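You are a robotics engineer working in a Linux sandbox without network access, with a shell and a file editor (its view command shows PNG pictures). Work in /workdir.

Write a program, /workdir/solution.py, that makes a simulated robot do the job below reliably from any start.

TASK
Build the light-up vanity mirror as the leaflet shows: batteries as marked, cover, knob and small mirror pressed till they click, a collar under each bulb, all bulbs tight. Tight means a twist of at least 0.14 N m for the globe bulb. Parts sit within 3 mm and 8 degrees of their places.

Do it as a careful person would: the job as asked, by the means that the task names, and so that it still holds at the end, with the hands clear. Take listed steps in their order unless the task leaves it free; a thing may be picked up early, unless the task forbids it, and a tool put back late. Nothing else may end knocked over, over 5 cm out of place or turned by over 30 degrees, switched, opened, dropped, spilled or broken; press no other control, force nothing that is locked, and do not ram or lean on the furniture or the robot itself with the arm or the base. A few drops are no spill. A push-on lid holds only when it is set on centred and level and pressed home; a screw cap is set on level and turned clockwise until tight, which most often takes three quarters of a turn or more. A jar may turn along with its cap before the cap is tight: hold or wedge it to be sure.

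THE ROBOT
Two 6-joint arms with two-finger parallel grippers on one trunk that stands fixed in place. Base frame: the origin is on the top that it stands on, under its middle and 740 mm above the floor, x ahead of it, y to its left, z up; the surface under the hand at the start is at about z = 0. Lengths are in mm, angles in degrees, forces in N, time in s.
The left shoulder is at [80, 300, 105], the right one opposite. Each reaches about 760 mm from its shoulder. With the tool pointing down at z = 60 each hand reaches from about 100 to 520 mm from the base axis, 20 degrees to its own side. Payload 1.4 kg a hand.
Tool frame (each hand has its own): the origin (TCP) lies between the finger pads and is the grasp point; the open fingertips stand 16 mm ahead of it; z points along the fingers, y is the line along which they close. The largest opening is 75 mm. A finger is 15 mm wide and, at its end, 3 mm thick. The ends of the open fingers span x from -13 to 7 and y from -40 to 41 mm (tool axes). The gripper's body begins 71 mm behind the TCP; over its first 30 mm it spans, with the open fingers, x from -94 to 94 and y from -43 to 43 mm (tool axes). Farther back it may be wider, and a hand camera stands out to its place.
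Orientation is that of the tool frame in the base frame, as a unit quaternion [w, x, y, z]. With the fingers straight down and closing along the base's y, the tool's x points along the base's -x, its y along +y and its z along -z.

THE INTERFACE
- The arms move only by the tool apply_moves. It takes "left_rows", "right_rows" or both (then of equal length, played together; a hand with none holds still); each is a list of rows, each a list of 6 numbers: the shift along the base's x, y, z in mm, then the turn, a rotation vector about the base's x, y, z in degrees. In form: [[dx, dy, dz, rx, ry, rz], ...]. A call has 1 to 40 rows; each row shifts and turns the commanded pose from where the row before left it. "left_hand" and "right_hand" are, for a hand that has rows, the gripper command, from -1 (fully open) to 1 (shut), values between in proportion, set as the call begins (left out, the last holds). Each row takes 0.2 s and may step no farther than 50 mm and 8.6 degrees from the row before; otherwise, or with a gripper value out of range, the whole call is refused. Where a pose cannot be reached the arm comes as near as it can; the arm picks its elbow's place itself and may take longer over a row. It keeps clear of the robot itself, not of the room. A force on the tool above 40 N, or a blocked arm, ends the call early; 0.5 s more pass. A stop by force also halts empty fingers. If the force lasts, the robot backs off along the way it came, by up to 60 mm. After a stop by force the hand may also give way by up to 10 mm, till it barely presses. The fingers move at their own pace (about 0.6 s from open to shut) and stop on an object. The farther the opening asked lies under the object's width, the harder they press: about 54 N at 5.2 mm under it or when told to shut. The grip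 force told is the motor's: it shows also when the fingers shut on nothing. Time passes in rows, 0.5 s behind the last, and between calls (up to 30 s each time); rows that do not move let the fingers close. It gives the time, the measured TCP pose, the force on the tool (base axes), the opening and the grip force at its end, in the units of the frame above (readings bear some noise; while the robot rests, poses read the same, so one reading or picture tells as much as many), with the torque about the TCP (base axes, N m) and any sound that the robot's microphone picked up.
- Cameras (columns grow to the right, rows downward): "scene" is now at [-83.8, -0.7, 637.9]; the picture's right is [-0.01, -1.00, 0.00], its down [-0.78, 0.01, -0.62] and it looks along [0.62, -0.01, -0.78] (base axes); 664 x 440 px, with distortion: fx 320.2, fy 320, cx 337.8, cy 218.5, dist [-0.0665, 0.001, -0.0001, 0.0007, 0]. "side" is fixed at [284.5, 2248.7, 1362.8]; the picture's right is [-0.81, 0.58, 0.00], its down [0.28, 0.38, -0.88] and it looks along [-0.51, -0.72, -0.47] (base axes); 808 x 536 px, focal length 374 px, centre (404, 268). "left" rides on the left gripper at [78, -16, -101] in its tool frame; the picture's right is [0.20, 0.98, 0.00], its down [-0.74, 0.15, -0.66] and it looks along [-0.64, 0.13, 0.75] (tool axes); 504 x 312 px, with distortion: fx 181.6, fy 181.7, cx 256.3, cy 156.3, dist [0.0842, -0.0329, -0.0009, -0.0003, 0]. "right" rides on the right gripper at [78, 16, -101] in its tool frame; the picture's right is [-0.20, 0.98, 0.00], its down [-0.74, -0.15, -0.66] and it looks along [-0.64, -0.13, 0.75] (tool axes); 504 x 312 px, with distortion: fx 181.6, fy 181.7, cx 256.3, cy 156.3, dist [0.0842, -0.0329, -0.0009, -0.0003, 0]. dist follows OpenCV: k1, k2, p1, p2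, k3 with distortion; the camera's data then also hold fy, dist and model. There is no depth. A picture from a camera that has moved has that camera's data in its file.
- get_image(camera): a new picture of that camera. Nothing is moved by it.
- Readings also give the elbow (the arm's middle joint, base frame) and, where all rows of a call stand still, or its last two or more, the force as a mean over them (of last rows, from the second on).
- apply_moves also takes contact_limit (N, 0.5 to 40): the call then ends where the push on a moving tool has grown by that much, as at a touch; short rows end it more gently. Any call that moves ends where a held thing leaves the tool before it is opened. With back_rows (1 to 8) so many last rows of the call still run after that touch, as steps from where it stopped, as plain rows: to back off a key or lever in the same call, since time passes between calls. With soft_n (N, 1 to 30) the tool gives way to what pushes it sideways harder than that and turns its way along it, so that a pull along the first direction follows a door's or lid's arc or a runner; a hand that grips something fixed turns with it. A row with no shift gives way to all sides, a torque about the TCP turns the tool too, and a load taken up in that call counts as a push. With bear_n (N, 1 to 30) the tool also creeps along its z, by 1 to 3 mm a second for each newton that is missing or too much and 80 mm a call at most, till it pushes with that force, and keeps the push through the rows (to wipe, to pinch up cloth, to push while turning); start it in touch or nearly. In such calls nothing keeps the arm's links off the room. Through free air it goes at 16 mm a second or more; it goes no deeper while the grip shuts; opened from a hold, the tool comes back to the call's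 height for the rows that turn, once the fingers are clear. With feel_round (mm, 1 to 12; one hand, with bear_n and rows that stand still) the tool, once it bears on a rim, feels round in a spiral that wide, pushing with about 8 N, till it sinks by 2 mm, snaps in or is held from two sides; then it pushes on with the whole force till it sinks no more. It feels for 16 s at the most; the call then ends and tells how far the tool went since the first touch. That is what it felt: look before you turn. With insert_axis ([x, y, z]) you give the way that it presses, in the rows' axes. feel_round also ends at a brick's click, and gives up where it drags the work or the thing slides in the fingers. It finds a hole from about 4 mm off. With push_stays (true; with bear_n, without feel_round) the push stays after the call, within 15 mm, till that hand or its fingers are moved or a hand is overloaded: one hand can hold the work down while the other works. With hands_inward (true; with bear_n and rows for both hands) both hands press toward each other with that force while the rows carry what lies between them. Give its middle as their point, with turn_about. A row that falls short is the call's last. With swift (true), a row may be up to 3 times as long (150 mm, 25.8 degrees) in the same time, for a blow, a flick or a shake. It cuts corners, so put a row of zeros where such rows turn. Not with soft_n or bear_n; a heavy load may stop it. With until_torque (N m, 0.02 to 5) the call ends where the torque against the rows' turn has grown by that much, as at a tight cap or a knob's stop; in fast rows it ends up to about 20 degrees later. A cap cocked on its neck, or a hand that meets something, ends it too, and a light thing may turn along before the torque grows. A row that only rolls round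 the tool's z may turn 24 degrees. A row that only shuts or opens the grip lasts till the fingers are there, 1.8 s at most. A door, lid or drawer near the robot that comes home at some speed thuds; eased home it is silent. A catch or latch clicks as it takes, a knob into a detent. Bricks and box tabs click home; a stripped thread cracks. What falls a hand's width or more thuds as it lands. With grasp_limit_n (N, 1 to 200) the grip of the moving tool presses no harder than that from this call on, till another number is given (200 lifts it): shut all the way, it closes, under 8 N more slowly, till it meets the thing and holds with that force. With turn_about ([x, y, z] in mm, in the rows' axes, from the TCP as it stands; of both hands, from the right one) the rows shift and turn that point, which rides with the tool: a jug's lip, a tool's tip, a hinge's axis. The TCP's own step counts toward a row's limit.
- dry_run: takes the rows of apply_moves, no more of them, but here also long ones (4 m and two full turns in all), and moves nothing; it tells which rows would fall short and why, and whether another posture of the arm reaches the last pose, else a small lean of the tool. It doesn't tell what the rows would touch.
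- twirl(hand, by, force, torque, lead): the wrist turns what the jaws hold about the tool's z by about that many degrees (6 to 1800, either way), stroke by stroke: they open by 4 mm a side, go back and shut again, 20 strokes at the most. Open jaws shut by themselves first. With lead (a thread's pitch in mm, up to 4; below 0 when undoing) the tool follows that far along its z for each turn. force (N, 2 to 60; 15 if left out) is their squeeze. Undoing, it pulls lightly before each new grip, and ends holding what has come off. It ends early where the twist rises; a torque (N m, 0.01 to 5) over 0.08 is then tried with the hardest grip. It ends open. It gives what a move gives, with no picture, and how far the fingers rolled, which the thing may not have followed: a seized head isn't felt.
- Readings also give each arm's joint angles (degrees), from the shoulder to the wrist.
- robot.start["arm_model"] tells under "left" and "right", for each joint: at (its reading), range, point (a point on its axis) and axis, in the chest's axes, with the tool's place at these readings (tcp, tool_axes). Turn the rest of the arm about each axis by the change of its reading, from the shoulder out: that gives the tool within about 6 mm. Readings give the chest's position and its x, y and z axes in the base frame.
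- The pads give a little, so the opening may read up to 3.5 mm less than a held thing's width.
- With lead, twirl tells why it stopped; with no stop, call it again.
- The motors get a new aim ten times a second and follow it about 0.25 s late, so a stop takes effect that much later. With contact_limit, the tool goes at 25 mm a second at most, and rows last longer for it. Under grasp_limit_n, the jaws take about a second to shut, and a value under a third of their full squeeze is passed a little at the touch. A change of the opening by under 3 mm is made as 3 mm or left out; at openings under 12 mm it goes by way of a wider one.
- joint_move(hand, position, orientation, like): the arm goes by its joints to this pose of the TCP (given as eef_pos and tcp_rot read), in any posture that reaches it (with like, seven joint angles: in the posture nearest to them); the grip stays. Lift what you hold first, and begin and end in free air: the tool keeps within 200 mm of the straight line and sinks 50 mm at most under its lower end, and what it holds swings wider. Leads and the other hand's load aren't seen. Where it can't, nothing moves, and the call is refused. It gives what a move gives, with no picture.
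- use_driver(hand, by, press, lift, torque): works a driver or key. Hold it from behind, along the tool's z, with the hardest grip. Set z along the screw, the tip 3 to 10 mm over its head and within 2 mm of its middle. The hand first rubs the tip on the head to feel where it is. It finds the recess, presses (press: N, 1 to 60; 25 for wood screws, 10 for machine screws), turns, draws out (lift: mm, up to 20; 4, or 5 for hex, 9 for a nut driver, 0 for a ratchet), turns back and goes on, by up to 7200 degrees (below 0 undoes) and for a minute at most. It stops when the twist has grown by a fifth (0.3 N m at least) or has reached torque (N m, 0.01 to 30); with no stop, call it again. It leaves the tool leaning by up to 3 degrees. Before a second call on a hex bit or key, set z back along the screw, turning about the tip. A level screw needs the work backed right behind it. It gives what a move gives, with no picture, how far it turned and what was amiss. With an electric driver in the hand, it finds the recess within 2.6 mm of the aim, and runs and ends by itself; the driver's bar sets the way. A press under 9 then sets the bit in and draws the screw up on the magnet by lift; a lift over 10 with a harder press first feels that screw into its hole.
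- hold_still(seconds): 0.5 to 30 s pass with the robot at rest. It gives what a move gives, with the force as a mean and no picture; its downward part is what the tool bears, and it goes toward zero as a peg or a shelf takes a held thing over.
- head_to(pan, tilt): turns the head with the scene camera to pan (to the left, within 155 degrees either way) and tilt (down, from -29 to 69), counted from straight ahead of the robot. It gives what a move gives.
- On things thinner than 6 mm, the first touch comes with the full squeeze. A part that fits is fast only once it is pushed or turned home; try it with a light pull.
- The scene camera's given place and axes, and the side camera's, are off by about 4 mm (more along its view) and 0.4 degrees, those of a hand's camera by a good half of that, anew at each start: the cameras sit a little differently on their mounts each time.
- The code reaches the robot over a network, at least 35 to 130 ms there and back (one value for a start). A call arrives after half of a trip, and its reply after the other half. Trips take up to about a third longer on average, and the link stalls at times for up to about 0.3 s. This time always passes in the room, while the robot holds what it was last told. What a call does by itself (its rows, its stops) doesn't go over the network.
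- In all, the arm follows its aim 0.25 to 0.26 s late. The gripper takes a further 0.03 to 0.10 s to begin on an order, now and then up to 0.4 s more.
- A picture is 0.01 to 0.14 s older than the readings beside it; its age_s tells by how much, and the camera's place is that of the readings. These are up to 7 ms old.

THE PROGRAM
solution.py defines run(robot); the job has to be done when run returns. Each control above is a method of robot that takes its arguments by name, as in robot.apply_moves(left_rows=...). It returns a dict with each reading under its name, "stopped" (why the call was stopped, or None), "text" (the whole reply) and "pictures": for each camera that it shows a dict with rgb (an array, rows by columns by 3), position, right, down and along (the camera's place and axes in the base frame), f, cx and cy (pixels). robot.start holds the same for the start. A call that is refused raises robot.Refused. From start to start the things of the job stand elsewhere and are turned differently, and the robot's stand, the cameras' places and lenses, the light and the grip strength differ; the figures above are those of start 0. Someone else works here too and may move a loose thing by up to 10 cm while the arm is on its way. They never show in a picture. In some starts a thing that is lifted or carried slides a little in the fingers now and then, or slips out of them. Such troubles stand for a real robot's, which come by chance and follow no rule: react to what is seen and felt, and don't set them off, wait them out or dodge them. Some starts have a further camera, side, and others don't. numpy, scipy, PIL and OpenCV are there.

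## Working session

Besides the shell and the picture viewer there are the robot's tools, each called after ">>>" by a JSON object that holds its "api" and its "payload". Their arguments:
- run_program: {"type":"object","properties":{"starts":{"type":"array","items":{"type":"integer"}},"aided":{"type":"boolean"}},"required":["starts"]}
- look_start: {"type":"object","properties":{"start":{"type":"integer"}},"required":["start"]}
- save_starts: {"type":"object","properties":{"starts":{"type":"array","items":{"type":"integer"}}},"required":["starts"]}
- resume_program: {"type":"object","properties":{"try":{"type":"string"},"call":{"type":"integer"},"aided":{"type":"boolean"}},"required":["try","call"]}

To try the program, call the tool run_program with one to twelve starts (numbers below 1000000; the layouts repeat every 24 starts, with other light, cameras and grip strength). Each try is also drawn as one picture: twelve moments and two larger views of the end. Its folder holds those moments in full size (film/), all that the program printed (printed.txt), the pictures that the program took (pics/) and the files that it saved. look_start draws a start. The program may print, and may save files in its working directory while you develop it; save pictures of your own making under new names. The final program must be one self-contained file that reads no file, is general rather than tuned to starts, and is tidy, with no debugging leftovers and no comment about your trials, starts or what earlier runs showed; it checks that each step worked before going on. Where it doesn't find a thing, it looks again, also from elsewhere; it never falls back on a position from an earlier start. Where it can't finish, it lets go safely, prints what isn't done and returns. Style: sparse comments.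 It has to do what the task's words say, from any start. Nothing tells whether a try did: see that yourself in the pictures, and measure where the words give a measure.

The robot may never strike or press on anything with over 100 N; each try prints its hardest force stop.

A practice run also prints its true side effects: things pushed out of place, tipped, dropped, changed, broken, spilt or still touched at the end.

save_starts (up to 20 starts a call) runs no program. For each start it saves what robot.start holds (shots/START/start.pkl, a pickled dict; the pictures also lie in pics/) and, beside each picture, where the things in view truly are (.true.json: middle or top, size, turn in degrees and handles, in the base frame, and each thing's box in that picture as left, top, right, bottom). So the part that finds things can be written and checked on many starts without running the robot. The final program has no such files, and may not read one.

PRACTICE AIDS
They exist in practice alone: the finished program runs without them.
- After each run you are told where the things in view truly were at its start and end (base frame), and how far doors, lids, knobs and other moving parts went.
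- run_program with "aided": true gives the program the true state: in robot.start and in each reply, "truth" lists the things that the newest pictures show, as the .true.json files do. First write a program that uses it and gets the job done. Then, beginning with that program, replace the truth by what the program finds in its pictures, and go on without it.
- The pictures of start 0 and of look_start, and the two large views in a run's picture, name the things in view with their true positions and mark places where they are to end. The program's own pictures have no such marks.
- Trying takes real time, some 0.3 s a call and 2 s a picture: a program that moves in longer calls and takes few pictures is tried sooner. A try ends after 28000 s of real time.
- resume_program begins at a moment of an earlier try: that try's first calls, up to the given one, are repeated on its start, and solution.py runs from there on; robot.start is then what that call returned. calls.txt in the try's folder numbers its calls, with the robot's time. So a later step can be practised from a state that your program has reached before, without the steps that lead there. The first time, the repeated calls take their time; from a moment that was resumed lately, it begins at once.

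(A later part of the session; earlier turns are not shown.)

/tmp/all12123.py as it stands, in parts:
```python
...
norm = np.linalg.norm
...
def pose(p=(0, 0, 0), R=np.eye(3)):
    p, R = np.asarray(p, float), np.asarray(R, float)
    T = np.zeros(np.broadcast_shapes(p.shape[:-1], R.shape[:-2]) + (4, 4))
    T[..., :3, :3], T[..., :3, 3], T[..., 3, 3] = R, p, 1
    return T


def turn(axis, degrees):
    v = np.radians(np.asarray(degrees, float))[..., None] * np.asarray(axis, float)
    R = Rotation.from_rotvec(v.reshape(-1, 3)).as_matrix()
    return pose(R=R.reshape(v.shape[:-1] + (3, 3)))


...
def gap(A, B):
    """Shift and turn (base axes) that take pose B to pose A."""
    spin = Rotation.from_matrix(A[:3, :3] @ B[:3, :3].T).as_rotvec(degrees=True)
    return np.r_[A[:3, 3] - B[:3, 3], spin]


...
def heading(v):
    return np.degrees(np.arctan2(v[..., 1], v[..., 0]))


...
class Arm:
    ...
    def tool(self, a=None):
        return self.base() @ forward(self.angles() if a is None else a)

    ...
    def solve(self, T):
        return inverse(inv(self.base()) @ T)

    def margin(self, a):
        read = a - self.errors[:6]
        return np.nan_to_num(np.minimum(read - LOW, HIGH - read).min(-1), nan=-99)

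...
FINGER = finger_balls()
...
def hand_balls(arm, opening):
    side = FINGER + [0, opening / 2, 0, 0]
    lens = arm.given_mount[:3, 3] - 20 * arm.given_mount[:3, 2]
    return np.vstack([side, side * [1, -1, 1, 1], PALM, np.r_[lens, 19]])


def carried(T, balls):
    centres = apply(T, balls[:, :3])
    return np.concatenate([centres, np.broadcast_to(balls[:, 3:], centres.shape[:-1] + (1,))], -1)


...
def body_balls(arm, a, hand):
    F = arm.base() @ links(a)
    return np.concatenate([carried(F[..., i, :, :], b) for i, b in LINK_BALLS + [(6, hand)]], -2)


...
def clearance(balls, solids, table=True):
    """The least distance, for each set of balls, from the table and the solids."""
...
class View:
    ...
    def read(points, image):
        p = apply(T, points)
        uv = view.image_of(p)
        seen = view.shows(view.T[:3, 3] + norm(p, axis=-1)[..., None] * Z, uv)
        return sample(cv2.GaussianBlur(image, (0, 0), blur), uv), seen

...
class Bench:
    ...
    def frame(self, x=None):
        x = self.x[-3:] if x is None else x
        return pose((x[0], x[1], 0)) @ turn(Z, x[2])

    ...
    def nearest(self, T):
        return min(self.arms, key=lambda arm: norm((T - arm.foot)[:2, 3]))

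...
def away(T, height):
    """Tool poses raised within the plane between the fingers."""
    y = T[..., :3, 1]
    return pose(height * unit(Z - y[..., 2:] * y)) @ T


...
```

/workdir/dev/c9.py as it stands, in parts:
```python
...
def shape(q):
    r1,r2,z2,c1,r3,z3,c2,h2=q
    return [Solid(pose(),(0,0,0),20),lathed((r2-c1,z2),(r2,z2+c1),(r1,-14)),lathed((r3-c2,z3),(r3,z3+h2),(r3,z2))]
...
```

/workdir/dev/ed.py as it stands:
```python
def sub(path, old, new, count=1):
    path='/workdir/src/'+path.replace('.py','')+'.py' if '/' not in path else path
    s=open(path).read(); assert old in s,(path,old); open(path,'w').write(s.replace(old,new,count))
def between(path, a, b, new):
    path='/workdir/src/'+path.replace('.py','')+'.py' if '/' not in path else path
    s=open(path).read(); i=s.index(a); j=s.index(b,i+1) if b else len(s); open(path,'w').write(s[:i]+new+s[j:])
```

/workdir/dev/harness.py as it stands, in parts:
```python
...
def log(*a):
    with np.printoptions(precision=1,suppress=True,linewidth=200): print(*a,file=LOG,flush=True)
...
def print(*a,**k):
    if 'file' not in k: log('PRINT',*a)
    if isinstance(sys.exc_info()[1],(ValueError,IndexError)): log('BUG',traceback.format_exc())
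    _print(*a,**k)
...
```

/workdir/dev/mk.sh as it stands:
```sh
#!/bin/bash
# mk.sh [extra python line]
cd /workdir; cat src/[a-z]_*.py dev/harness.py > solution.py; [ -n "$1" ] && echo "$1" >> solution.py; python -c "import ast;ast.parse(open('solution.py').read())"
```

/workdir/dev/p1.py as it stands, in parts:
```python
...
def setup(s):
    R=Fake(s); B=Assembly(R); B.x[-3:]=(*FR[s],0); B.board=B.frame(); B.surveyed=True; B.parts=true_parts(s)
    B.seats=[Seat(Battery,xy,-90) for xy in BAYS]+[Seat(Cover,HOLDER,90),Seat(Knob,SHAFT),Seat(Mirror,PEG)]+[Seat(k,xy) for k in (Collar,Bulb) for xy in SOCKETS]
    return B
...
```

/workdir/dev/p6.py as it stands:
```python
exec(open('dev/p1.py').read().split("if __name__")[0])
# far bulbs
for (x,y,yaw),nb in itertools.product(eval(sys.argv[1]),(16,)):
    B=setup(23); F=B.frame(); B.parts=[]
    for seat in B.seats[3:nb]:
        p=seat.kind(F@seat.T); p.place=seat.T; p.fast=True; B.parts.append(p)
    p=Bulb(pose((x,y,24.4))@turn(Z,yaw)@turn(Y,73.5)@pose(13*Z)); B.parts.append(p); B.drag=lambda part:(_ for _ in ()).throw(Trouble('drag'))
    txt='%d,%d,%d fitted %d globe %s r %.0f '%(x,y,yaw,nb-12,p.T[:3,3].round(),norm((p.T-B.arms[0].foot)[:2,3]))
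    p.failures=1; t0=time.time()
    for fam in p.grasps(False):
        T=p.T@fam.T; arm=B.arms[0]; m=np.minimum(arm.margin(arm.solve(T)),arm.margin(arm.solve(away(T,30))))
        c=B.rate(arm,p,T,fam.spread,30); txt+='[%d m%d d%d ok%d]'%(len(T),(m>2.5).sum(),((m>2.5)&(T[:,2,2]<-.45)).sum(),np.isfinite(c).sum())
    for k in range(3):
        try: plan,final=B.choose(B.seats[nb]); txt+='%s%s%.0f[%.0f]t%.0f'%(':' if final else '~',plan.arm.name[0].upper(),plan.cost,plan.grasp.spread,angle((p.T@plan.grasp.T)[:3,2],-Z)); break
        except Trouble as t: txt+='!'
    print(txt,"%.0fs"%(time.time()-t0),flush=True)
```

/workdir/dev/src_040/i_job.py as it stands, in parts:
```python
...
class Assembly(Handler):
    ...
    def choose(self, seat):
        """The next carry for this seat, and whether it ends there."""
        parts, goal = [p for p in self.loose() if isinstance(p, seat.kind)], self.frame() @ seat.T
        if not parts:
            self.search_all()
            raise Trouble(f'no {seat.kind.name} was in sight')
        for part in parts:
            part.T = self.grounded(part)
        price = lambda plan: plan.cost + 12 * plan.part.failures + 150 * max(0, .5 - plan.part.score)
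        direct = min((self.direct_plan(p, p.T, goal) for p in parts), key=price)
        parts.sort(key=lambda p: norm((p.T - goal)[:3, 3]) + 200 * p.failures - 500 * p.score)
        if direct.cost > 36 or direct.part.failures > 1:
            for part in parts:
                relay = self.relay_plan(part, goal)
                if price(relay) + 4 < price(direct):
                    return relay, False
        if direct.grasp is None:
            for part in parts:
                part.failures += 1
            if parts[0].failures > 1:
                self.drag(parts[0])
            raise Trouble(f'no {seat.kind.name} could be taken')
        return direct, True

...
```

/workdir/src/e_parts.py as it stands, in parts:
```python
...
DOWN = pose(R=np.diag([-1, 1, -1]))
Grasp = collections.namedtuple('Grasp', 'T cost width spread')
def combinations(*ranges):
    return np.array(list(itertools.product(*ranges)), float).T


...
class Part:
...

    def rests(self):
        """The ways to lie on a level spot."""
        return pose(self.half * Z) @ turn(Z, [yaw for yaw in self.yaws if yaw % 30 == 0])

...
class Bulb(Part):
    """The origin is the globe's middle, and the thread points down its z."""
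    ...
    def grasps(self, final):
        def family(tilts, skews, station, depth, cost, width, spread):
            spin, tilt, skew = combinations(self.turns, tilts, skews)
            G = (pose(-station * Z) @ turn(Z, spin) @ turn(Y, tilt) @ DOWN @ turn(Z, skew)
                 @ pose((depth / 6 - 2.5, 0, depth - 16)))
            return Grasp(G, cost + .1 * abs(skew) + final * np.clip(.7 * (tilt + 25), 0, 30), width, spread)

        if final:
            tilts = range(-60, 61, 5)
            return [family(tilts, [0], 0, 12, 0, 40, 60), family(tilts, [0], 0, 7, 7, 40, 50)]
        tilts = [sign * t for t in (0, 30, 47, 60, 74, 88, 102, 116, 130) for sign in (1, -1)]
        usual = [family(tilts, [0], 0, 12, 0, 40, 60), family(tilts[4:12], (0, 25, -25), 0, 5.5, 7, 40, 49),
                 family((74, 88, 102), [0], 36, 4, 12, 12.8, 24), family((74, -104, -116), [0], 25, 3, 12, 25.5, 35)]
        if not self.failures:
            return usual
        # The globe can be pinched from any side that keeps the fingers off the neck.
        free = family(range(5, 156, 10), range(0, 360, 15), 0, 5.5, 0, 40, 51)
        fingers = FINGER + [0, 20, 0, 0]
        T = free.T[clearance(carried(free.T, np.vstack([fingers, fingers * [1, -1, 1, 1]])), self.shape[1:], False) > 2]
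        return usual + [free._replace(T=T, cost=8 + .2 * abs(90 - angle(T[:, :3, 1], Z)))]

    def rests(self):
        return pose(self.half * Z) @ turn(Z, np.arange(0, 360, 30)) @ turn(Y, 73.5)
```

```bash
cd /workdir && cat > dev/p7.py <<'EOF'
exec(open('dev/p1.py').read().split("if __name__")[0])
for (x,y,yaw) in eval(sys.argv[1]):
    B=setup(23); F=B.frame(); B.parts=[]
    for seat in B.seats[3:16]:
        p=seat.kind(F@seat.T); p.place=seat.T; p.fast=True; B.parts.append(p)
    p=Bulb(pose((x,y,24.4))@turn(Z,yaw)@turn(Y,73.5)@pose(13*Z)); B.parts.append(p); arm=B.arms[0]; c=p.T[:3,3]; foot=arm.foot[:3,3]
    print(x,y,yaw,c,'r %.0f'%norm((c-foot)[:2]))
    solids=B.solids(None,[p]); floors=[s for s in solids if s.floor]; things=[s for s in solids if not s.floor]
    spin,pitch,roll=combinations(range(-40,41,10),range(26,63,3),range(-120,121,15))
    T=pose(c)@turn(Z,heading(c-foot)+spin)@turn(Y,-pitch)@DOWN@turn(Z,roll)@pose((-1.6,0,-10.5))
    a=arm.solve(T); m0=arm.margin(a); m=np.minimum(m0,arm.margin(arm.solve(away(T,30)))); ok=m>2.5
    T,a,spin,pitch,roll,m=[v[ok] for v in (T,a,spin,pitch,roll,m)]
    hand=hand_balls(arm,51); low=body_balls(arm,a,hand); fingers=np.arange(2*len(FINGER))+low.shape[1]-len(hand)
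    room=clearance(low,things,False); body=clearance(np.delete(low,fingers,1),floors+things); tips=clearance(low[:,fingers],floors)
    f=FINGER+[0,20,0,0]; neck=clearance(carried(T,np.vstack([f,f*[1,-1,1,1]])),p.solids()[1:],False)
    worst=np.min([room+2,body-3,tips-.5,neck-1],0)
    print('   n>0',(worst>0).sum(),'n>-2',(worst>-2).sum())
    for i in np.argsort(-worst)[:4]: print('    spin %d pitch %d roll %d margin %.1f room %.1f body %.1f tips %.1f neck %.1f'%(spin[i],pitch[i],roll[i],m[i],room[i],body[i],tips[i],neck[i]))
EOF
python dev/p7.py "[(380,905,165),(472,789,50),(380,905,60),(380,905,-30),(380,905,-120),(472,789,140),(490,810,0)]"
```

```text
380 905 165 [367.96 908.23  28.09] r 682
   n>0 2 n>-2 38
    spin 40 pitch 56 roll -30 margin 5.3 room 34.4 body 14.5 tips 2.7 neck 1.6
    spin 40 pitch 59 roll -30 margin 18.2 room 33.5 body 7.0 tips 2.4 neck 1.5
    spin 20 pitch 47 roll -45 margin 8.4 room 39.2 body 39.2 tips 0.2 neck 2.2
    spin -20 pitch 47 roll 45 margin 8.2 room 45.0 body 30.4 tips 0.2 neck 0.5
472 789 50 [480.01 798.55  28.09] r 652
   n>0 7 n>-2 16
    spin 10 pitch 44 roll -15 margin 2.7 room 9.6 body 13.1 tips 8.5 neck 3.1
    spin -10 pitch 44 roll 15 margin 2.5 room 8.3 body 9.5 tips 8.5 neck 3.0
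    spin 10 pitch 47 roll -15 margin 20.8 room 7.3 body 9.5 tips 8.3 neck 3.0
    spin 0 pitch 44 roll -30 margin 12.7 room 8.7 body 8.7 tips 4.3 neck 2.0
380 905 60 [386.23 915.79  28.09] r 697
   n>0 0 n>-2 3
    spin -10 pitch 53 roll 30 margin 10.1 room 16.4 body 6.9 tips 3.1 neck -0.2
    spin 0 pitch 56 roll 45 margin 25.4 room 13.1 body 7.5 tips -1.4 neck -0.7
    spin -10 pitch 56 roll -45 margin 14.5 room 8.5 body 8.5 tips -1.4 neck 0.9
    spin 0 pitch 53 roll 45 margin 15.0 room 15.7 body 15.2 tips -0.9 neck -1.0
380 905 -30 [390.79 898.77  28.09] r 684
   n>0 1 n>-2 27
    spin -30 pitch 53 roll 30 margin 11.2 room 45.0 body 6.9 tips 3.1 neck 1.9
    spin -10 pitch 47 roll 45 margin 5.7 room 30.3 body 30.3 tips 0.2 neck 2.3
    spin -20 pitch 47 roll 45 margin 3.3 room 45.0 body 30.4 tips 0.2 neck 4.6
    spin -20 pitch 50 roll 30 margin 8.2 room 25.4 body 14.8 tips 3.4 neck 0.2
380 905 -120 [373.77 894.21  28.09] r 672
   n>0 15 n>-2 84
    spin -10 pitch 50 roll -30 margin 6.6 room 8.2 body 8.2 tips 3.4 neck 8.4
    spin 0 pitch 50 roll -30 margin 19.5 room 8.2 body 8.2 tips 3.4 neck 5.8
    spin -10 pitch 47 roll 30 margin 9.8 room 6.3 body 6.3 tips 3.9 neck 3.8
    spin 10 pitch 50 roll -30 margin 23.7 room 8.2 body 8.2 tips 3.4 neck 3.4
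472 789 140 [462.45 797.01  28.09] r 639
   n>0 20 n>-2 93
    spin 0 pitch 29 roll -105 margin 13.2 room 7.6 body 16.6 tips 2.0 neck 3.0
    spin 10 pitch 38 roll -45 margin 15.1 room 10.6 body 10.6 tips 2.3 neck 2.5
    spin -20 pitch 32 roll -120 margin 7.5 room 1.1 body 28.4 tips 1.8 neck 3.4
    spin 10 pitch 41 roll -45 margin 27.0 room 8.2 body 8.2 tips 1.6 neck 2.6
490 810 0 [502.46 810.    28.09] r 675
   n>0 3 n>-2 8
    spin -10 pitch 50 roll 15 margin 8.6 room 4.0 body 8.3 tips 8.1 neck 3.2
    spin -20 pitch 53 roll 0 margin 5.4 room 4.4 body 4.4 tips 13.3 neck 1.4
    spin -10 pitch 53 roll 15 margin 22.7 room 2.6 body 3.3 tips 7.9 neck 2.9
    spin -40 pitch 53 roll 45 margin 16.5 room 3.9 body 15.2 tips -0.9 neck 1.0
```

```bash
cd /workdir && python - <<'EOF'
exec(open('/workdir/dev/ed.py').read())
between('e_parts','''        # The globe can be pinched from any side''','''    def rests(self):
        return pose(self.half * Z) @ turn(Z, np.arange(0, 360, 30))''','''        # Far off only a few slants reach, but the globe can be pinched from any side that spares the neck.
        spin, pitch, roll = combinations(range(0, 360, 10), range(29, 60, 3), range(-120, 121, 15))
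        G = pose(R=self.T[:3, :3].T) @ turn(Z, spin) @ turn(Y, -pitch) @ DOWN @ turn(Z, roll) @ pose((-1.6, 0, -10.5))
        finger = FINGER + [0, 20, 0, 0]
        spare = clearance(carried(G, np.vstack([finger, finger * [1, -1, 1, 1]])), self.shape[1:], False)
        return usual + [Grasp(G[spare > -2], 16 - 3 * np.minimum(spare[spare > -2], 2), 40, 51)]

''')
sub('i_job','''            if parts[0].failures > 1:
''','''            if parts[0].failures > (2 if parts[0].stem else 1):
''')
EOF
sed -n '/^class Bulb/,/^class Globe/p' src/e_parts.py; time python dev/p6.py "[(380,905,165),(472,789,50),(380,905,60),(380,905,-30),(380,905,-120),(472,789,140),(472,789,-130),(490,810,0)]"
```

```text
class Bulb(Part):
    """The origin is the globe's middle, and the thread points down its z."""
    name, width, half, seat, lodge, rim = 'bulb', 40, 20, 78, 86, 93.5
    count, clicks, wobble, stem = 6, False, 2.5, 43
    shape = [Solid(pose(), (0, 0, 0), 20), lathed((12.2, -28), (13.2, -27), (13.2, -14)),
             lathed((2.5, -45.5), (6.5, -41.5), (6.5, -28))]
    balls = np.array([[0, 0, 0, 20], [0, 0, -20, 12], [0, 0, -33, 7], [0, 0, -39, 7.]])
    marks = [('white', 1, np.vstack([9 * circle(6), [(0, 0, 9), (0, 0, -9), (0, 0, -22)]]))]

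    def grasps(self, final):
        def family(tilts, skews, station, depth, cost, width, spread):
            spin, tilt, skew = combinations(self.turns, tilts, skews)
            G = (pose(-station * Z) @ turn(Z, spin) @ turn(Y, tilt) @ DOWN @ turn(Z, skew)
                 @ pose((depth / 6 - 2.5, 0, depth - 16)))
            return Grasp(G, cost + .1 * abs(skew) + final * np.clip(.7 * (tilt + 25), 0, 30), width, spread)

        if final:
            tilts = range(-60, 61, 5)
            return [family(tilts, [0], 0, 12, 0, 40, 60), family(tilts, [0], 0, 7, 7, 40, 50)]
        tilts = [sign * t for t in (0, 30, 47, 60, 74, 88, 102, 116, 130) for sign in (1, -1)]
        usual = [family(tilts, [0], 0, 12, 0, 40, 60), family(tilts[4:12], (0, 25, -25), 0, 5.5, 7, 40, 49),
                 family((74, 88, 102), [0], 36, 4, 12, 12.8, 24), family((74, -104, -116), [0], 25, 3, 12, 25.5, 35)]
        if not self.failures:
            return usual
        # Far off only a few slants reach, but the globe can be pinched from any side that spares the neck.
        spin, pitch, roll = combinations(range(0, 360, 10), range(29, 60, 3), range(-120, 121, 15))
        G = pose(R=self.T[:3, :3].T) @ turn(Z, spin) @ turn(Y, -pitch) @ DOWN @ turn(Z, roll) @ pose((-1.6, 0, -10.5))
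        finger = FINGER + [0, 20, 0, 0]
        spare = clearance(carried(G, np.vstack([finger, finger * [1, -1, 1, 1]])), self.shape[1:], False)
        return usual + [Grasp(G[spare > -2], 16 - 3 * np.minimum(spare[spare > -2], 2), 40, 51)]

    def rests(self):
        return pose(self.half * Z) @ turn(Z, np.arange(0, 360, 30)) @ turn(Y, 73.5)
380,905,165 fitted 4 globe [368. 908.  28.] r 682 [432 m62 d15 ok0][576 m103 d29 ok0][72 m13 d2 ok0][72 m13 d2 ok0][4034 m354 d354 ok7]~L92[51]t56 8s
472,789,50 fitted 4 globe [480. 799.  28.] r 652 [432 m13 d5 ok0][576 m0 d0 ok0][72 m0 d0 ok0][72 m5 d5 ok0][4076 m189 d189 ok8]~L98[51]t44 8s
380,905,60 fitted 4 globe [386. 916.  28.] r 697 [432 m4 d2 ok0][576 m0 d0 ok0][72 m0 d0 ok0][72 m0 d0 ok0][4076 m47 d47 ok1]~L132[51]t53 8s
380,905,-30 fitted 4 globe [391. 899.  28.] r 684 [432 m59 d13 ok0][576 m84 d24 ok0][72 m16 d4 ok0][72 m15 d4 ok0][4076 m320 d320 ok7]~L91[51]t53 8s
380,905,-120 fitted 4 globe [374. 894.  28.] r 672 [432 m68 d3 ok0][576 m38 d1 ok0][72 m0 d0 ok0][72 m0 d0 ok0][4076 m555 d555 ok28]~L90[51]t50 9s
472,789,140 fitted 4 globe [462. 797.  28.] r 639 [432 m61 d20 ok0][576 m99 d37 ok2][72 m13 d6 ok0][72 m14 d6 ok0][4076 m644 d644 ok44]~L63[49]t29 8s
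472,789,-130 fitted 4 globe [464. 779.  28.] r 627 [432 m73 d9 ok0][576 m43 d0 ok0][72 m0 d0 ok0][72 m0 d0 ok0][4076 m999 d999 ok59]~L74[51]t38 9s
490,810,0 fitted 4 globe [502. 810.  28.] r 675 [432 m27 d5 ok0][576 m17 d3 ok0][72 m4 d0 ok0][72 m12 d4 ok0][4076 m208 d208 ok3]~L112[51]t50 8s
real	1m5.084s
user	1m5.928s
sys	0m0.365s
```

```bash
cd /workdir && cat > dev/only3.py <<'EOF'
MAXT=14
ONLY=lambda k:k in (6,10,12,16)
_A2=Assembly
class Assembly(_A2):
    picky=False
    def loose(s):
        parts=super().loose()
        if s.picky:
            far=[p for p in parts if isinstance(p,Bulb) and norm((p.T-s.nearest(p.T).foot)[:2,3])>620 and p.score>.4]
            if far: return far
        return parts
    def choose(s,seat):
        s.picky=seat.kind is Bulb
        try: return super().choose(seat)
        finally: s.picky=False
    def search_all(s):
        s.picky=False; super().search_all()
    def sight(s,arm,*a):
        v=super().sight(arm,*a)
        if not arm.held: log('    fix',v.n,v.local is not None,gap(arm.fix@arm.tool(),arm.tool())[:3],'J3 %.0f'%arm.read[2])
        return v
EOF
dev/mk.sh "$(cat dev/only3.py)"
```

```text
(no output)
```

>>> {"api": "run_program", "payload": {"starts": [95,75], "aided": true}}

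```text
start 95: the program ran to its end; ended at 1026 s after 448 calls; force stops 0; side effects: none; picture: runs/044_start95/film.png
truly, at the start (base frame, mm): bulb collar middle [461.0, 849.0, 17.0], turned -84.0 degrees; bulb collar middle [493.0, 253.0, 17.0], turned -11.0 degrees; globe bulb middle [132.0, 876.0, 17.0], turned -73.0 degrees; globe bulb middle [472.0, 788.0, 25.0], turned 50.0 degrees; globe bulb middle [492.0, 193.0, 25.0], turned 89.0 degrees; globe bulb middle [425.0, 170.0, 25.0], turned -166.0 degrees; globe bulb middle [408.0, 252.0, 25.0], turned 73.0 degrees; battery cover middle [250.0, 926.0, 18.0], turned -89.0 degrees; magnifying mirror middle [424.0, 88.0, 15.0], turned -70.0 degrees; pink pyjama shorts middle [326.0, -84.0, 34.0], its own corners (two of the hem, then the upper outer ends) [[336.0, -38.0, 1.0], [207.0, -47.0, 1.0], [208.0, -151.0, 5.0], [356.0, -177.0, 2.0]], the middle of its top edge [250.0, -104.0, 1.0], 18% lying open; craft board middle [400.0, 520.0, 15.0], turned -90.0 degrees; leaflet middle [544.0, 520.0, 141.0], turned -90.0 degrees; mirror frame middle [295.0, 520.0, 29.0], turned -90.0 degrees
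truly, at the end (base frame, mm): bulb collar middle [250.0, 657.0, 39.0], turned -138.0 degrees; bulb collar middle [461.0, 849.0, 17.0], turned -84.0 degrees; bulb collar middle [316.0, 835.0, 17.0], turned -179.0 degrees; bulb collar middle [391.0, 657.0, 39.0], turned 128.0 degrees; globe bulb middle [132.0, 876.0, 17.0], turned -73.0 degrees; globe bulb middle [380.0, 905.0, 25.0], turned 165.0 degrees; globe bulb middle [250.0, 658.0, 65.0], turned -98.0 degrees; globe bulb middle [392.0, 657.0, 65.0], turned -106.0 degrees; battery cover middle [250.0, 926.0, 18.0], turned -89.0 degrees; mirror frame middle [295.0, 519.0, 29.0], turned -90.0 degrees; craft board middle [400.0, 520.0, 15.0], turned -90.0 degrees; leaflet middle [544.0, 520.0, 141.0], turned -90.0 degrees; pink pyjama shorts middle [326.0, -84.0, 34.0], its own corners (two of the hem, then the upper outer ends) [[336.0, -38.0, 1.0], [207.0, -47.0, 1.0], [208.0, -151.0, 5.0], [356.0, -177.0, 2.0]], the middle of its top edge [250.0, -104.0, 1.0], 18% lying open
trying again: the mirror frame is not to be seen
trying again: out of reach
trying again: the bulb lies otherwise
trying again: the bulb lies otherwise
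trying again: the bulb lies otherwise
trying again: out of reach
trying again: the bulb lies otherwise
trying again: the bulb is gone
trying again: the bulb lies otherwise
the mirror is built

start 75: the program ran to its end; ended at 616 s after 289 calls; force stops 0; side effects: none; picture: runs/044_start75/film.png
truly, at the start (base frame, mm): bulb collar middle [345.0, 519.0, 15.0], turned -89.0 degrees; bulb collar middle [325.0, 442.0, 17.0], turned 176.0 degrees; bulb collar middle [250.0, -248.0, 17.0], turned -90.0 degrees; bulb collar middle [321.0, -216.0, 17.0], turned -48.0 degrees; bulb collar middle [420.0, -248.0, 17.0], turned -90.0 degrees; globe bulb middle [178.0, 447.0, 17.0], turned 77.0 degrees; globe bulb middle [335.0, 310.0, 44.0], turned -90.0 degrees; globe bulb middle [494.0, 379.0, 25.0], turned -177.0 degrees; globe bulb middle [250.0, -170.0, 44.0], turned -90.0 degrees; globe bulb middle [155.0, -185.0, 16.0], turned -122.0 degrees; globe bulb middle [477.0, -177.0, 25.0], turned 63.0 degrees; battery middle [235.0, -323.0, 15.0], turned -90.0 degrees; battery middle [360.0, -322.0, 15.0], turned -100.0 degrees; battery middle [328.0, -407.0, 7.0], turned 38.0 degrees; battery cover middle [488.0, 457.0, 18.0], turned -3.0 degrees; dimmer knob middle [263.0, -384.0, 8.0], turned 172.0 degrees
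truly, at the end (base frame, mm): bulb collar middle [299.0, 208.0, 39.0], turned -130.0 degrees; bulb collar middle [345.0, 519.0, 15.0], turned -89.0 degrees; bulb collar middle [441.0, 208.0, 39.0], turned 41.0 degrees; bulb collar middle [250.0, -248.0, 17.0], turned -90.0 degrees; bulb collar middle [321.0, -216.0, 17.0], turned -48.0 degrees; bulb collar middle [420.0, -248.0, 17.0], turned -90.0 degrees; globe bulb middle [178.0, 447.0, 17.0], turned 77.0 degrees; globe bulb middle [442.0, 208.0, 65.0], turned -164.0 degrees; globe bulb middle [494.0, 379.0, 25.0], turned -177.0 degrees; globe bulb middle [300.0, 208.0, 65.0], turned -59.0 degrees; globe bulb middle [155.0, -185.0, 16.0], turned -122.0 degrees; globe bulb middle [477.0, -177.0, 25.0], turned 63.0 degrees; battery middle [235.0, -323.0, 15.0], turned -90.0 degrees; battery middle [360.0, -322.0, 15.0], turned -100.0 degrees; battery middle [328.0, -407.0, 7.0], turned 38.0 degrees; battery cover middle [488.0, 457.0, 18.0], turned -3.0 degrees
the mirror is built
```

```bash
cd /workdir && cp dev/solution_040.py solution.py; sed -n '/== seat 12/,$p' runs/044_start95/log.txt | grep -v resync | cut -c1-190; echo ======; grep "screw\|PRINT" runs/044_start75/log.txt; echo; sed -n '1,/== seat 12/p' runs/044_start95/log.txt | grep -v resync | cut -c1-200 | head -50
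```

```text
== seat 12 bulb call 149 clock 336.4 frame [302.2 504.   -2.7] [[27, 27, 18, 49, 44, 38], [-1, -13, -15, 9, 0, 0]] [[23, 31, 21, 54, 59, 34], [13, -13, 0, -1, -19, 14]]
RELAY bulb left cost 61 spread 49 tilts 39 14 [ 84.5 383.7  29.5 -28.8  68.1] -> [-211.3   20.8   20. ] 5s call 149
  spot 153 0.68 [ 81.6 387.8  24.6] t73 true [85, 385, 25] y165 t74
  spot 155 0.67 [ 81.8 397.6  28.8] t73 true [85, 385, 25] y165 t74
PRINT trying again: out of reach
RELAY bulb left cost 68 spread 51 tilts 44 7 [ 93.8 394.2  32.5 -29.2  73.2] -> [-214.3  141.    20. ] 5s call 162
  spot 166 0.57 [ 97.4 395.2  24.1] t74 true [85, 385, 25] y165 t74
PRINT trying again: the bulb lies otherwise
PLAN bulb left cost 81 spread 50 tilts 51 25 [ 95.9 382.9  28.  -40.7  73.8] -> [ 97. 138.  78.] 5s call 172
  spot 176 0.44 [ 84.6 404.8  21.8] t73 true [85, 385, 25] y165 t74
PRINT trying again: the bulb lies otherwise
  spot 184 0.52 [ 85.6 386.9  24.2] t73 true [85, 385, 25] y165 t74
PRINT trying again: the bulb lies otherwise
RELAY bulb left cost 104 spread 51 tilts 35 7 [ 96.9 382.4  28.  -41.1  73.1] -> [-211.8   21.1   20. ] 5s call 190
  spot 194 0.76 [ 84.6 389.9  25.4] t73 true [85, 385, 25] y165 t74
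  spot 196 0.66 [ 83.1 396.1  27.5] t73 true [85, 385, 25] y165 t74
PRINT trying again: out of reach
SCAN 871 call 223 kno93(-127,-486,9) bat92(-42,-434,16) bat87(25,-393,16) bat86(42,-460,13) col86(166,330,16) cov80(-44,407,18) bul80(143,-350,27) col79(21,315,18) col79(-9,-319,18) sma73(13
PLAN bulb left cost 109 spread 50 tilts 40 35 [ 170.   260.3   28.  -130.7   73.5] -> [ 97. 138.  78.] 10s call 223
  spot 227 0.32 [182.6 277.1  25.7] t74 true [177, 268, 25] y50 t74
PRINT trying again: the bulb lies otherwise
RELAY bulb left cost 110 spread 49 tilts 47 15 [ 96.3 383.6  28.  -11.2  72.6] -> [-212.3   81.1   20. ] 5s call 232
  spot 236 0.20 [ 84.9 390.6  27.9] t73 true [85, 385, 25] y165 t74
PRINT trying again: the bulb is gone
SCAN 99 call 248 col92(166,329,17) cov85(-45,407,16) bul81(169,259,29) col80(21,315,17) bul79(97,382,29)
RELAY bulb left cost 73 spread 49 tilts 47 15 [ 96.9 382.   28.8 -16.4  72.8] -> [-211.2   21.    20. ] 5s call 248
  spot 252 0.21 [ 95.7 394.9  27.9] t74 true [85, 385, 25] y165 t74
PRINT trying again: the bulb lies otherwise
RELAY bulb left cost 70 spread 51 tilts 38 35 [ 169.4  259.    28.9 -130.3   74. ] -> [-212.4   80.9   20. ] 6s call 258
  spot 262 0.69 [178.  278.2  27.9] t75 true [177, 268, 25] y50 t74
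  spot 264 0.62 [177.5 276.6  27.5] t74 true [177, 268, 25] y50 t74
  shut 38.7 z 38.9 [-0.6  1.   1.5]
  weigh 269 [ 1.1  0.4 -2.3 -0.4  3.9  0.4] 0.38 39.0
  weigh 271 [ 0.4  0.1 -1.8 -0.1  5.1  0.9] 0.35 39.0
PLAN bulb left cost 39 spread 60 tilts 22 55 [ 109.4 -281.4   29.6 -109.4   72.5] -> [ 97. 138.  78.] 31s call 276
  spot 280 0.78 [ 113.4 -268.4   24.3] t73 true [113, -268, 25] y73 t74
  spot 282 0.78 [ 113.9 -268.3   23.7] t73 true [113, -268, 25] y73 t74
  SHORT 283 [-0.5  1.4  3.3] tool [397.9 219.5  34.3  79.4 157.4] tips z 20.1 F [-3.4, -0.3, 5.2] lead [ 0.   1.   0.6 -1.3 -0.2  0.1] a [-29.   13.7  26.6  38.4  22.5  82.2]
  shut 39.0 z 32.4 [-0.5  1.4  3.3]
  weigh 287 [ 0.   0.2  0.3  0.6  1.2 -0.4] 0.72 39.0
  sight 289 [ 98.5 140.  103.2] lean 2.1 true [99, 138, 104] y-106 t1 | 47/63 0.62
  sight 291 [ 95.4 137.3  88.3] lean 1.8 true [96, 135, 89] y-105 t2 | 41/75 0.62
    peck 4 [ 97.  138.   93.5] -> [ 96.7 140.2  91.   74.9   0.3] [-2.0, -0.5, 2.0]
    go [ 97.4 140.   86.2  74.8   0.4] [0.9, -0.3, 6.3]
  sight 297 [ 96.9 139.3  73.2] lean 1.2 true [97, 137, 73] y-106 t0 | 31/64 0.55
    fix 302 True [ 0.1  0.  -0.1] J3 4
  confirm 302 True 0.64 [ 0.1 -0.6  1.1] 1.0 true [97, 137, 73] y-106 t0
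    fix 306 True [-2.3 -9.3 -2.4] J3 -56
    fix 308 True [-1.6 -7.9 -2. ] J3 -54
    fix 310 True [-1.5 -1.7 -0.7] J3 -42
    fix 312 True [-1.4 -1.5 -0.3] J3 -40
    fix 317 True [-1.5 -0.5 -0.2] J3 -39
    fix 322 True [-1.3 -0.8 -0.3] J3 -39
    fix 327 True [-1.2 -0.2  0.1] J3 -38
    fix 332 True [-0.5 -0.1  0. ] J3 -37
    fix 337 True [-0.4  0.2  0.3] J3 -36
    fix 342 True [-0.3  0.1  0.1] J3 -35
    fix 347 True [ 0.1 -0.2  0.3] J3 -35
    fix 352 True [-0.2 -0.2  0.3] J3 -35
    fix 357 True [0.1 0.2 0.2] J3 -16
  screw True 1150 idle 0.01 7 4 11 4 7 8 6 12 44 45 true [97, 137, 65] y-106 t0
MB 367
== seat 16 bulb call 362 clock 840.5 frame [302.9 504.8  -2.7]
PLAN bulb left cost 29 spread 60 tilts 33 40 [-213.2   80.    20.   169.3   73.5] -> [-45. 138.  78.] 0s call 362
  spot 366 0.73 [-202.2   89.5   16.5] t73 true [-201, 90, 16] y4 t74
  spot 368 0.74 [-201.9   89.5   16.6] t73 true [-201, 90, 16] y4 t74
  shut 39.0 z 21.5 [-0.3  0.3  0.7]
  weigh 373 [ 1.3  0.3 -0.9  0.1  1.5  0. ] 0.59 39.0
  sight 375 [-45.7 136.4 102.8] lean 1.1 true [-45, 136, 102] y-98 t1 | 38/52 0.56
  sight 377 [-46.2 136.4  89.1] lean 1.1 true [-46, 137, 87] y-98 t0 | 44/60 0.47
    peck 4 [-45.  138.   93.5] -> [-44.6 137.2  87.9  74.8   1.1] [-1.4, -2.8, 1.8]
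    go [-45.9 137.5  87.9  74.8   0.5] [2.6, 2.0, 5.0]
  sight 383 [-44.9 135.8  74.7] lean 1.1 true [-45, 138, 73] y-98 t0 | 42/58 0.51
    fix 388 True [-0.1  0.2  0.2] J3 16
  confirm 388 True 0.59 [ 0.   1.2 -0.3] 2.7 true [-45, 138, 73] y-98 t0
    fix 392 True [0.3 0.  0.1] J3 -26
    fix 394 True [-0.4  0.3  0.3] J3 -18
    fix 396 True [ 0.1 -0.2 -0. ] J3 -12
    fix 398 True [-0.3 -0.5 -0.1] J3 -12
    fix 403 True [ 0.  -0.1 -0.2] J3 -12
    fix 408 True [ 0.2 -0.3 -0.1] J3 -12
    fix 413 True [ 0.1 -0.1 -0.1] J3 -12
    fix 418 True [ 0.3 -0.4 -0.1] J3 -11
    fix 423 True [ 0.4 -0.4  0. ] J3 -11
    fix 428 True [ 0.1 -0.1 -0.1] J3 -11
    fix 433 True [0.1 0.5 0. ] J3 -11
    fix 438 True [-0.   0.5  0.3] J3 -12
  screw True 1150 idle 0.04 11 9 8 4 7 -4 33 44 42 true [-45, 138, 65] y-98 t0
PRINT the mirror is built
END call 448 clock 1025.6 real 1336 cpu 126 MB 367
======
  screw True 1220 idle 0.05 4 1 7 -1 7 7 21 32 17 37 37 true [97, 138, 65] y-164 t0
  screw True 1150 idle 0.03 5 10 2 7 5 8 32 36 29 true [-45, 138, 65] y-59 t0
PRINT the mirror is built

PRINT trying again: the mirror frame is not to be seen
SCAN 729 call 92 col86(-236,224,10) cov80(-45,408,15) col76(200,-266,16) col75(165,327,18) col69(21,314,17) bul66(111,-279,27) bul65(144,-347,26) bul62(96,380,29) kno61(-126,-484,7) sma58(131,-430,17)
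== seat 6 collar call 92 clock 247.7 frame [296.2 506.8  -1.9] [[26, 31, 19, 52, 47, 39], [0, -16, 12, 4, -15, -3]] [[23, 31, 21, 54, 59, 34], [13, -13, 0, -1, -19, 14]]
PLAN collar left cost 17 spread 64 tilts 10 10 [-124.7 -326.5   17.3    1.8    1.1] -> [ 97. 138.  39.] 1s call 92
  spot 96 0.78 [-124.3 -326.9   16.7] t0 true [-125, -327, 17] y175 t0
  spot 98 0.85 [-123.9 -326.6   17.2] t1 true [-125, -327, 17] y175 t0
  shut 43.2 z 26.4 [-1.6  0.5 -0.4]
  weigh 103 [-1.   0.1 -2.   0.7 -0.7  0.3] 0.85 42.2
  sight 105 [ 97.3 137.7  77.1] lean 1.0 true [97, 138, 77] y129 t1 | 85/114 0.88
  sight 107 [ 96.1 138.5  66. ] lean 0.7 true [95, 139, 66] y129 t1 | 78/108 0.85
    peck 7 [ 97. 138.  59.] -> [ 96.6 134.8  57.9 -45.3   0.4] [-2.1, -2.5, 2.4]
    peck 3 [ 97.5 137.5  58. ] -> [ 98.5 136.9  50.8 -45.2   0.8] [-3.7, -1.8, -0.3]
    go [ 97.5 136.9  38.3 -44.8   0.4] [4.3, 3.6, 3.3]
  sight 119 [ 97.1 137.3  40.1] lean 3.0 true [97, 138, 39] y129 t1 | 74/110 0.72
    fix 124 True [-1.1 -1.3 -0.1] J3 -39
  confirm 124 True 0.77 [-0.2 -0.6 -0.2] 2.3 true [96, 138, 39] y128 t0
MB 367
== seat 10 collar call 124 clock 303.1 frame [300.9 505.4  -2.4]
PLAN collar left cost 8 spread 64 tilts 0 0 [-242.7  223.    10.     3.1    0.3] -> [-45. 138.  39.] 0s call 124
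  spot 128 0.29 [-242.8  222.8    8.3] t1 true [-237, 224, 9] y-106 t0
  spot 130 0.24 [-242.8  222.9    7.8] t1 true [-237, 224, 9] y-106 t0
  shut 42.6 z 16.9 [ 0.1 -1.  -0.3]
  weigh 135 [-3.4 -0.2 -4.1  0.   2.1 -0.2] 0.86 41.9
  sight 137 [-44.8 137.8  79.8] lean 0.3 true [-44, 137, 78] y-137 t1 | 112/136 0.86
  sight 139 [-44.2 136.1  67.7] lean 0.7 true [-43, 136, 66] y-138 t1 | 102/126 0.85
    peck 3 [-45. 138.  59.] -> [-44.4 138.   55.9 -30.3   0.5] [0.2, 0.1, 0.6]
    go [-45.9 137.9  40.4 -30.2   0.6] [-0.6, 1.0, 5.5]
  sight 144 [-45.6 137.9  40.9] lean 0.8 true [-45, 137, 39] y-137 t1 | 94/118 0.70
    fix 149 True [-0.4  0.1  0.1] J3 -12
  confirm 149 True 0.79 [ 0.6 -0.8  0.3] 1.7 true [-45, 138, 39] y-137 t0
== seat 12 bulb call 149 clock 336.4 frame [302.2 504.   -2.7] [[27, 27, 18, 49, 44, 38], [-1, -13, -15, 9, 0, 0]] [[23, 31, 21, 54, 59, 34], [13, -13, 0, -1, -19, 14]]
```

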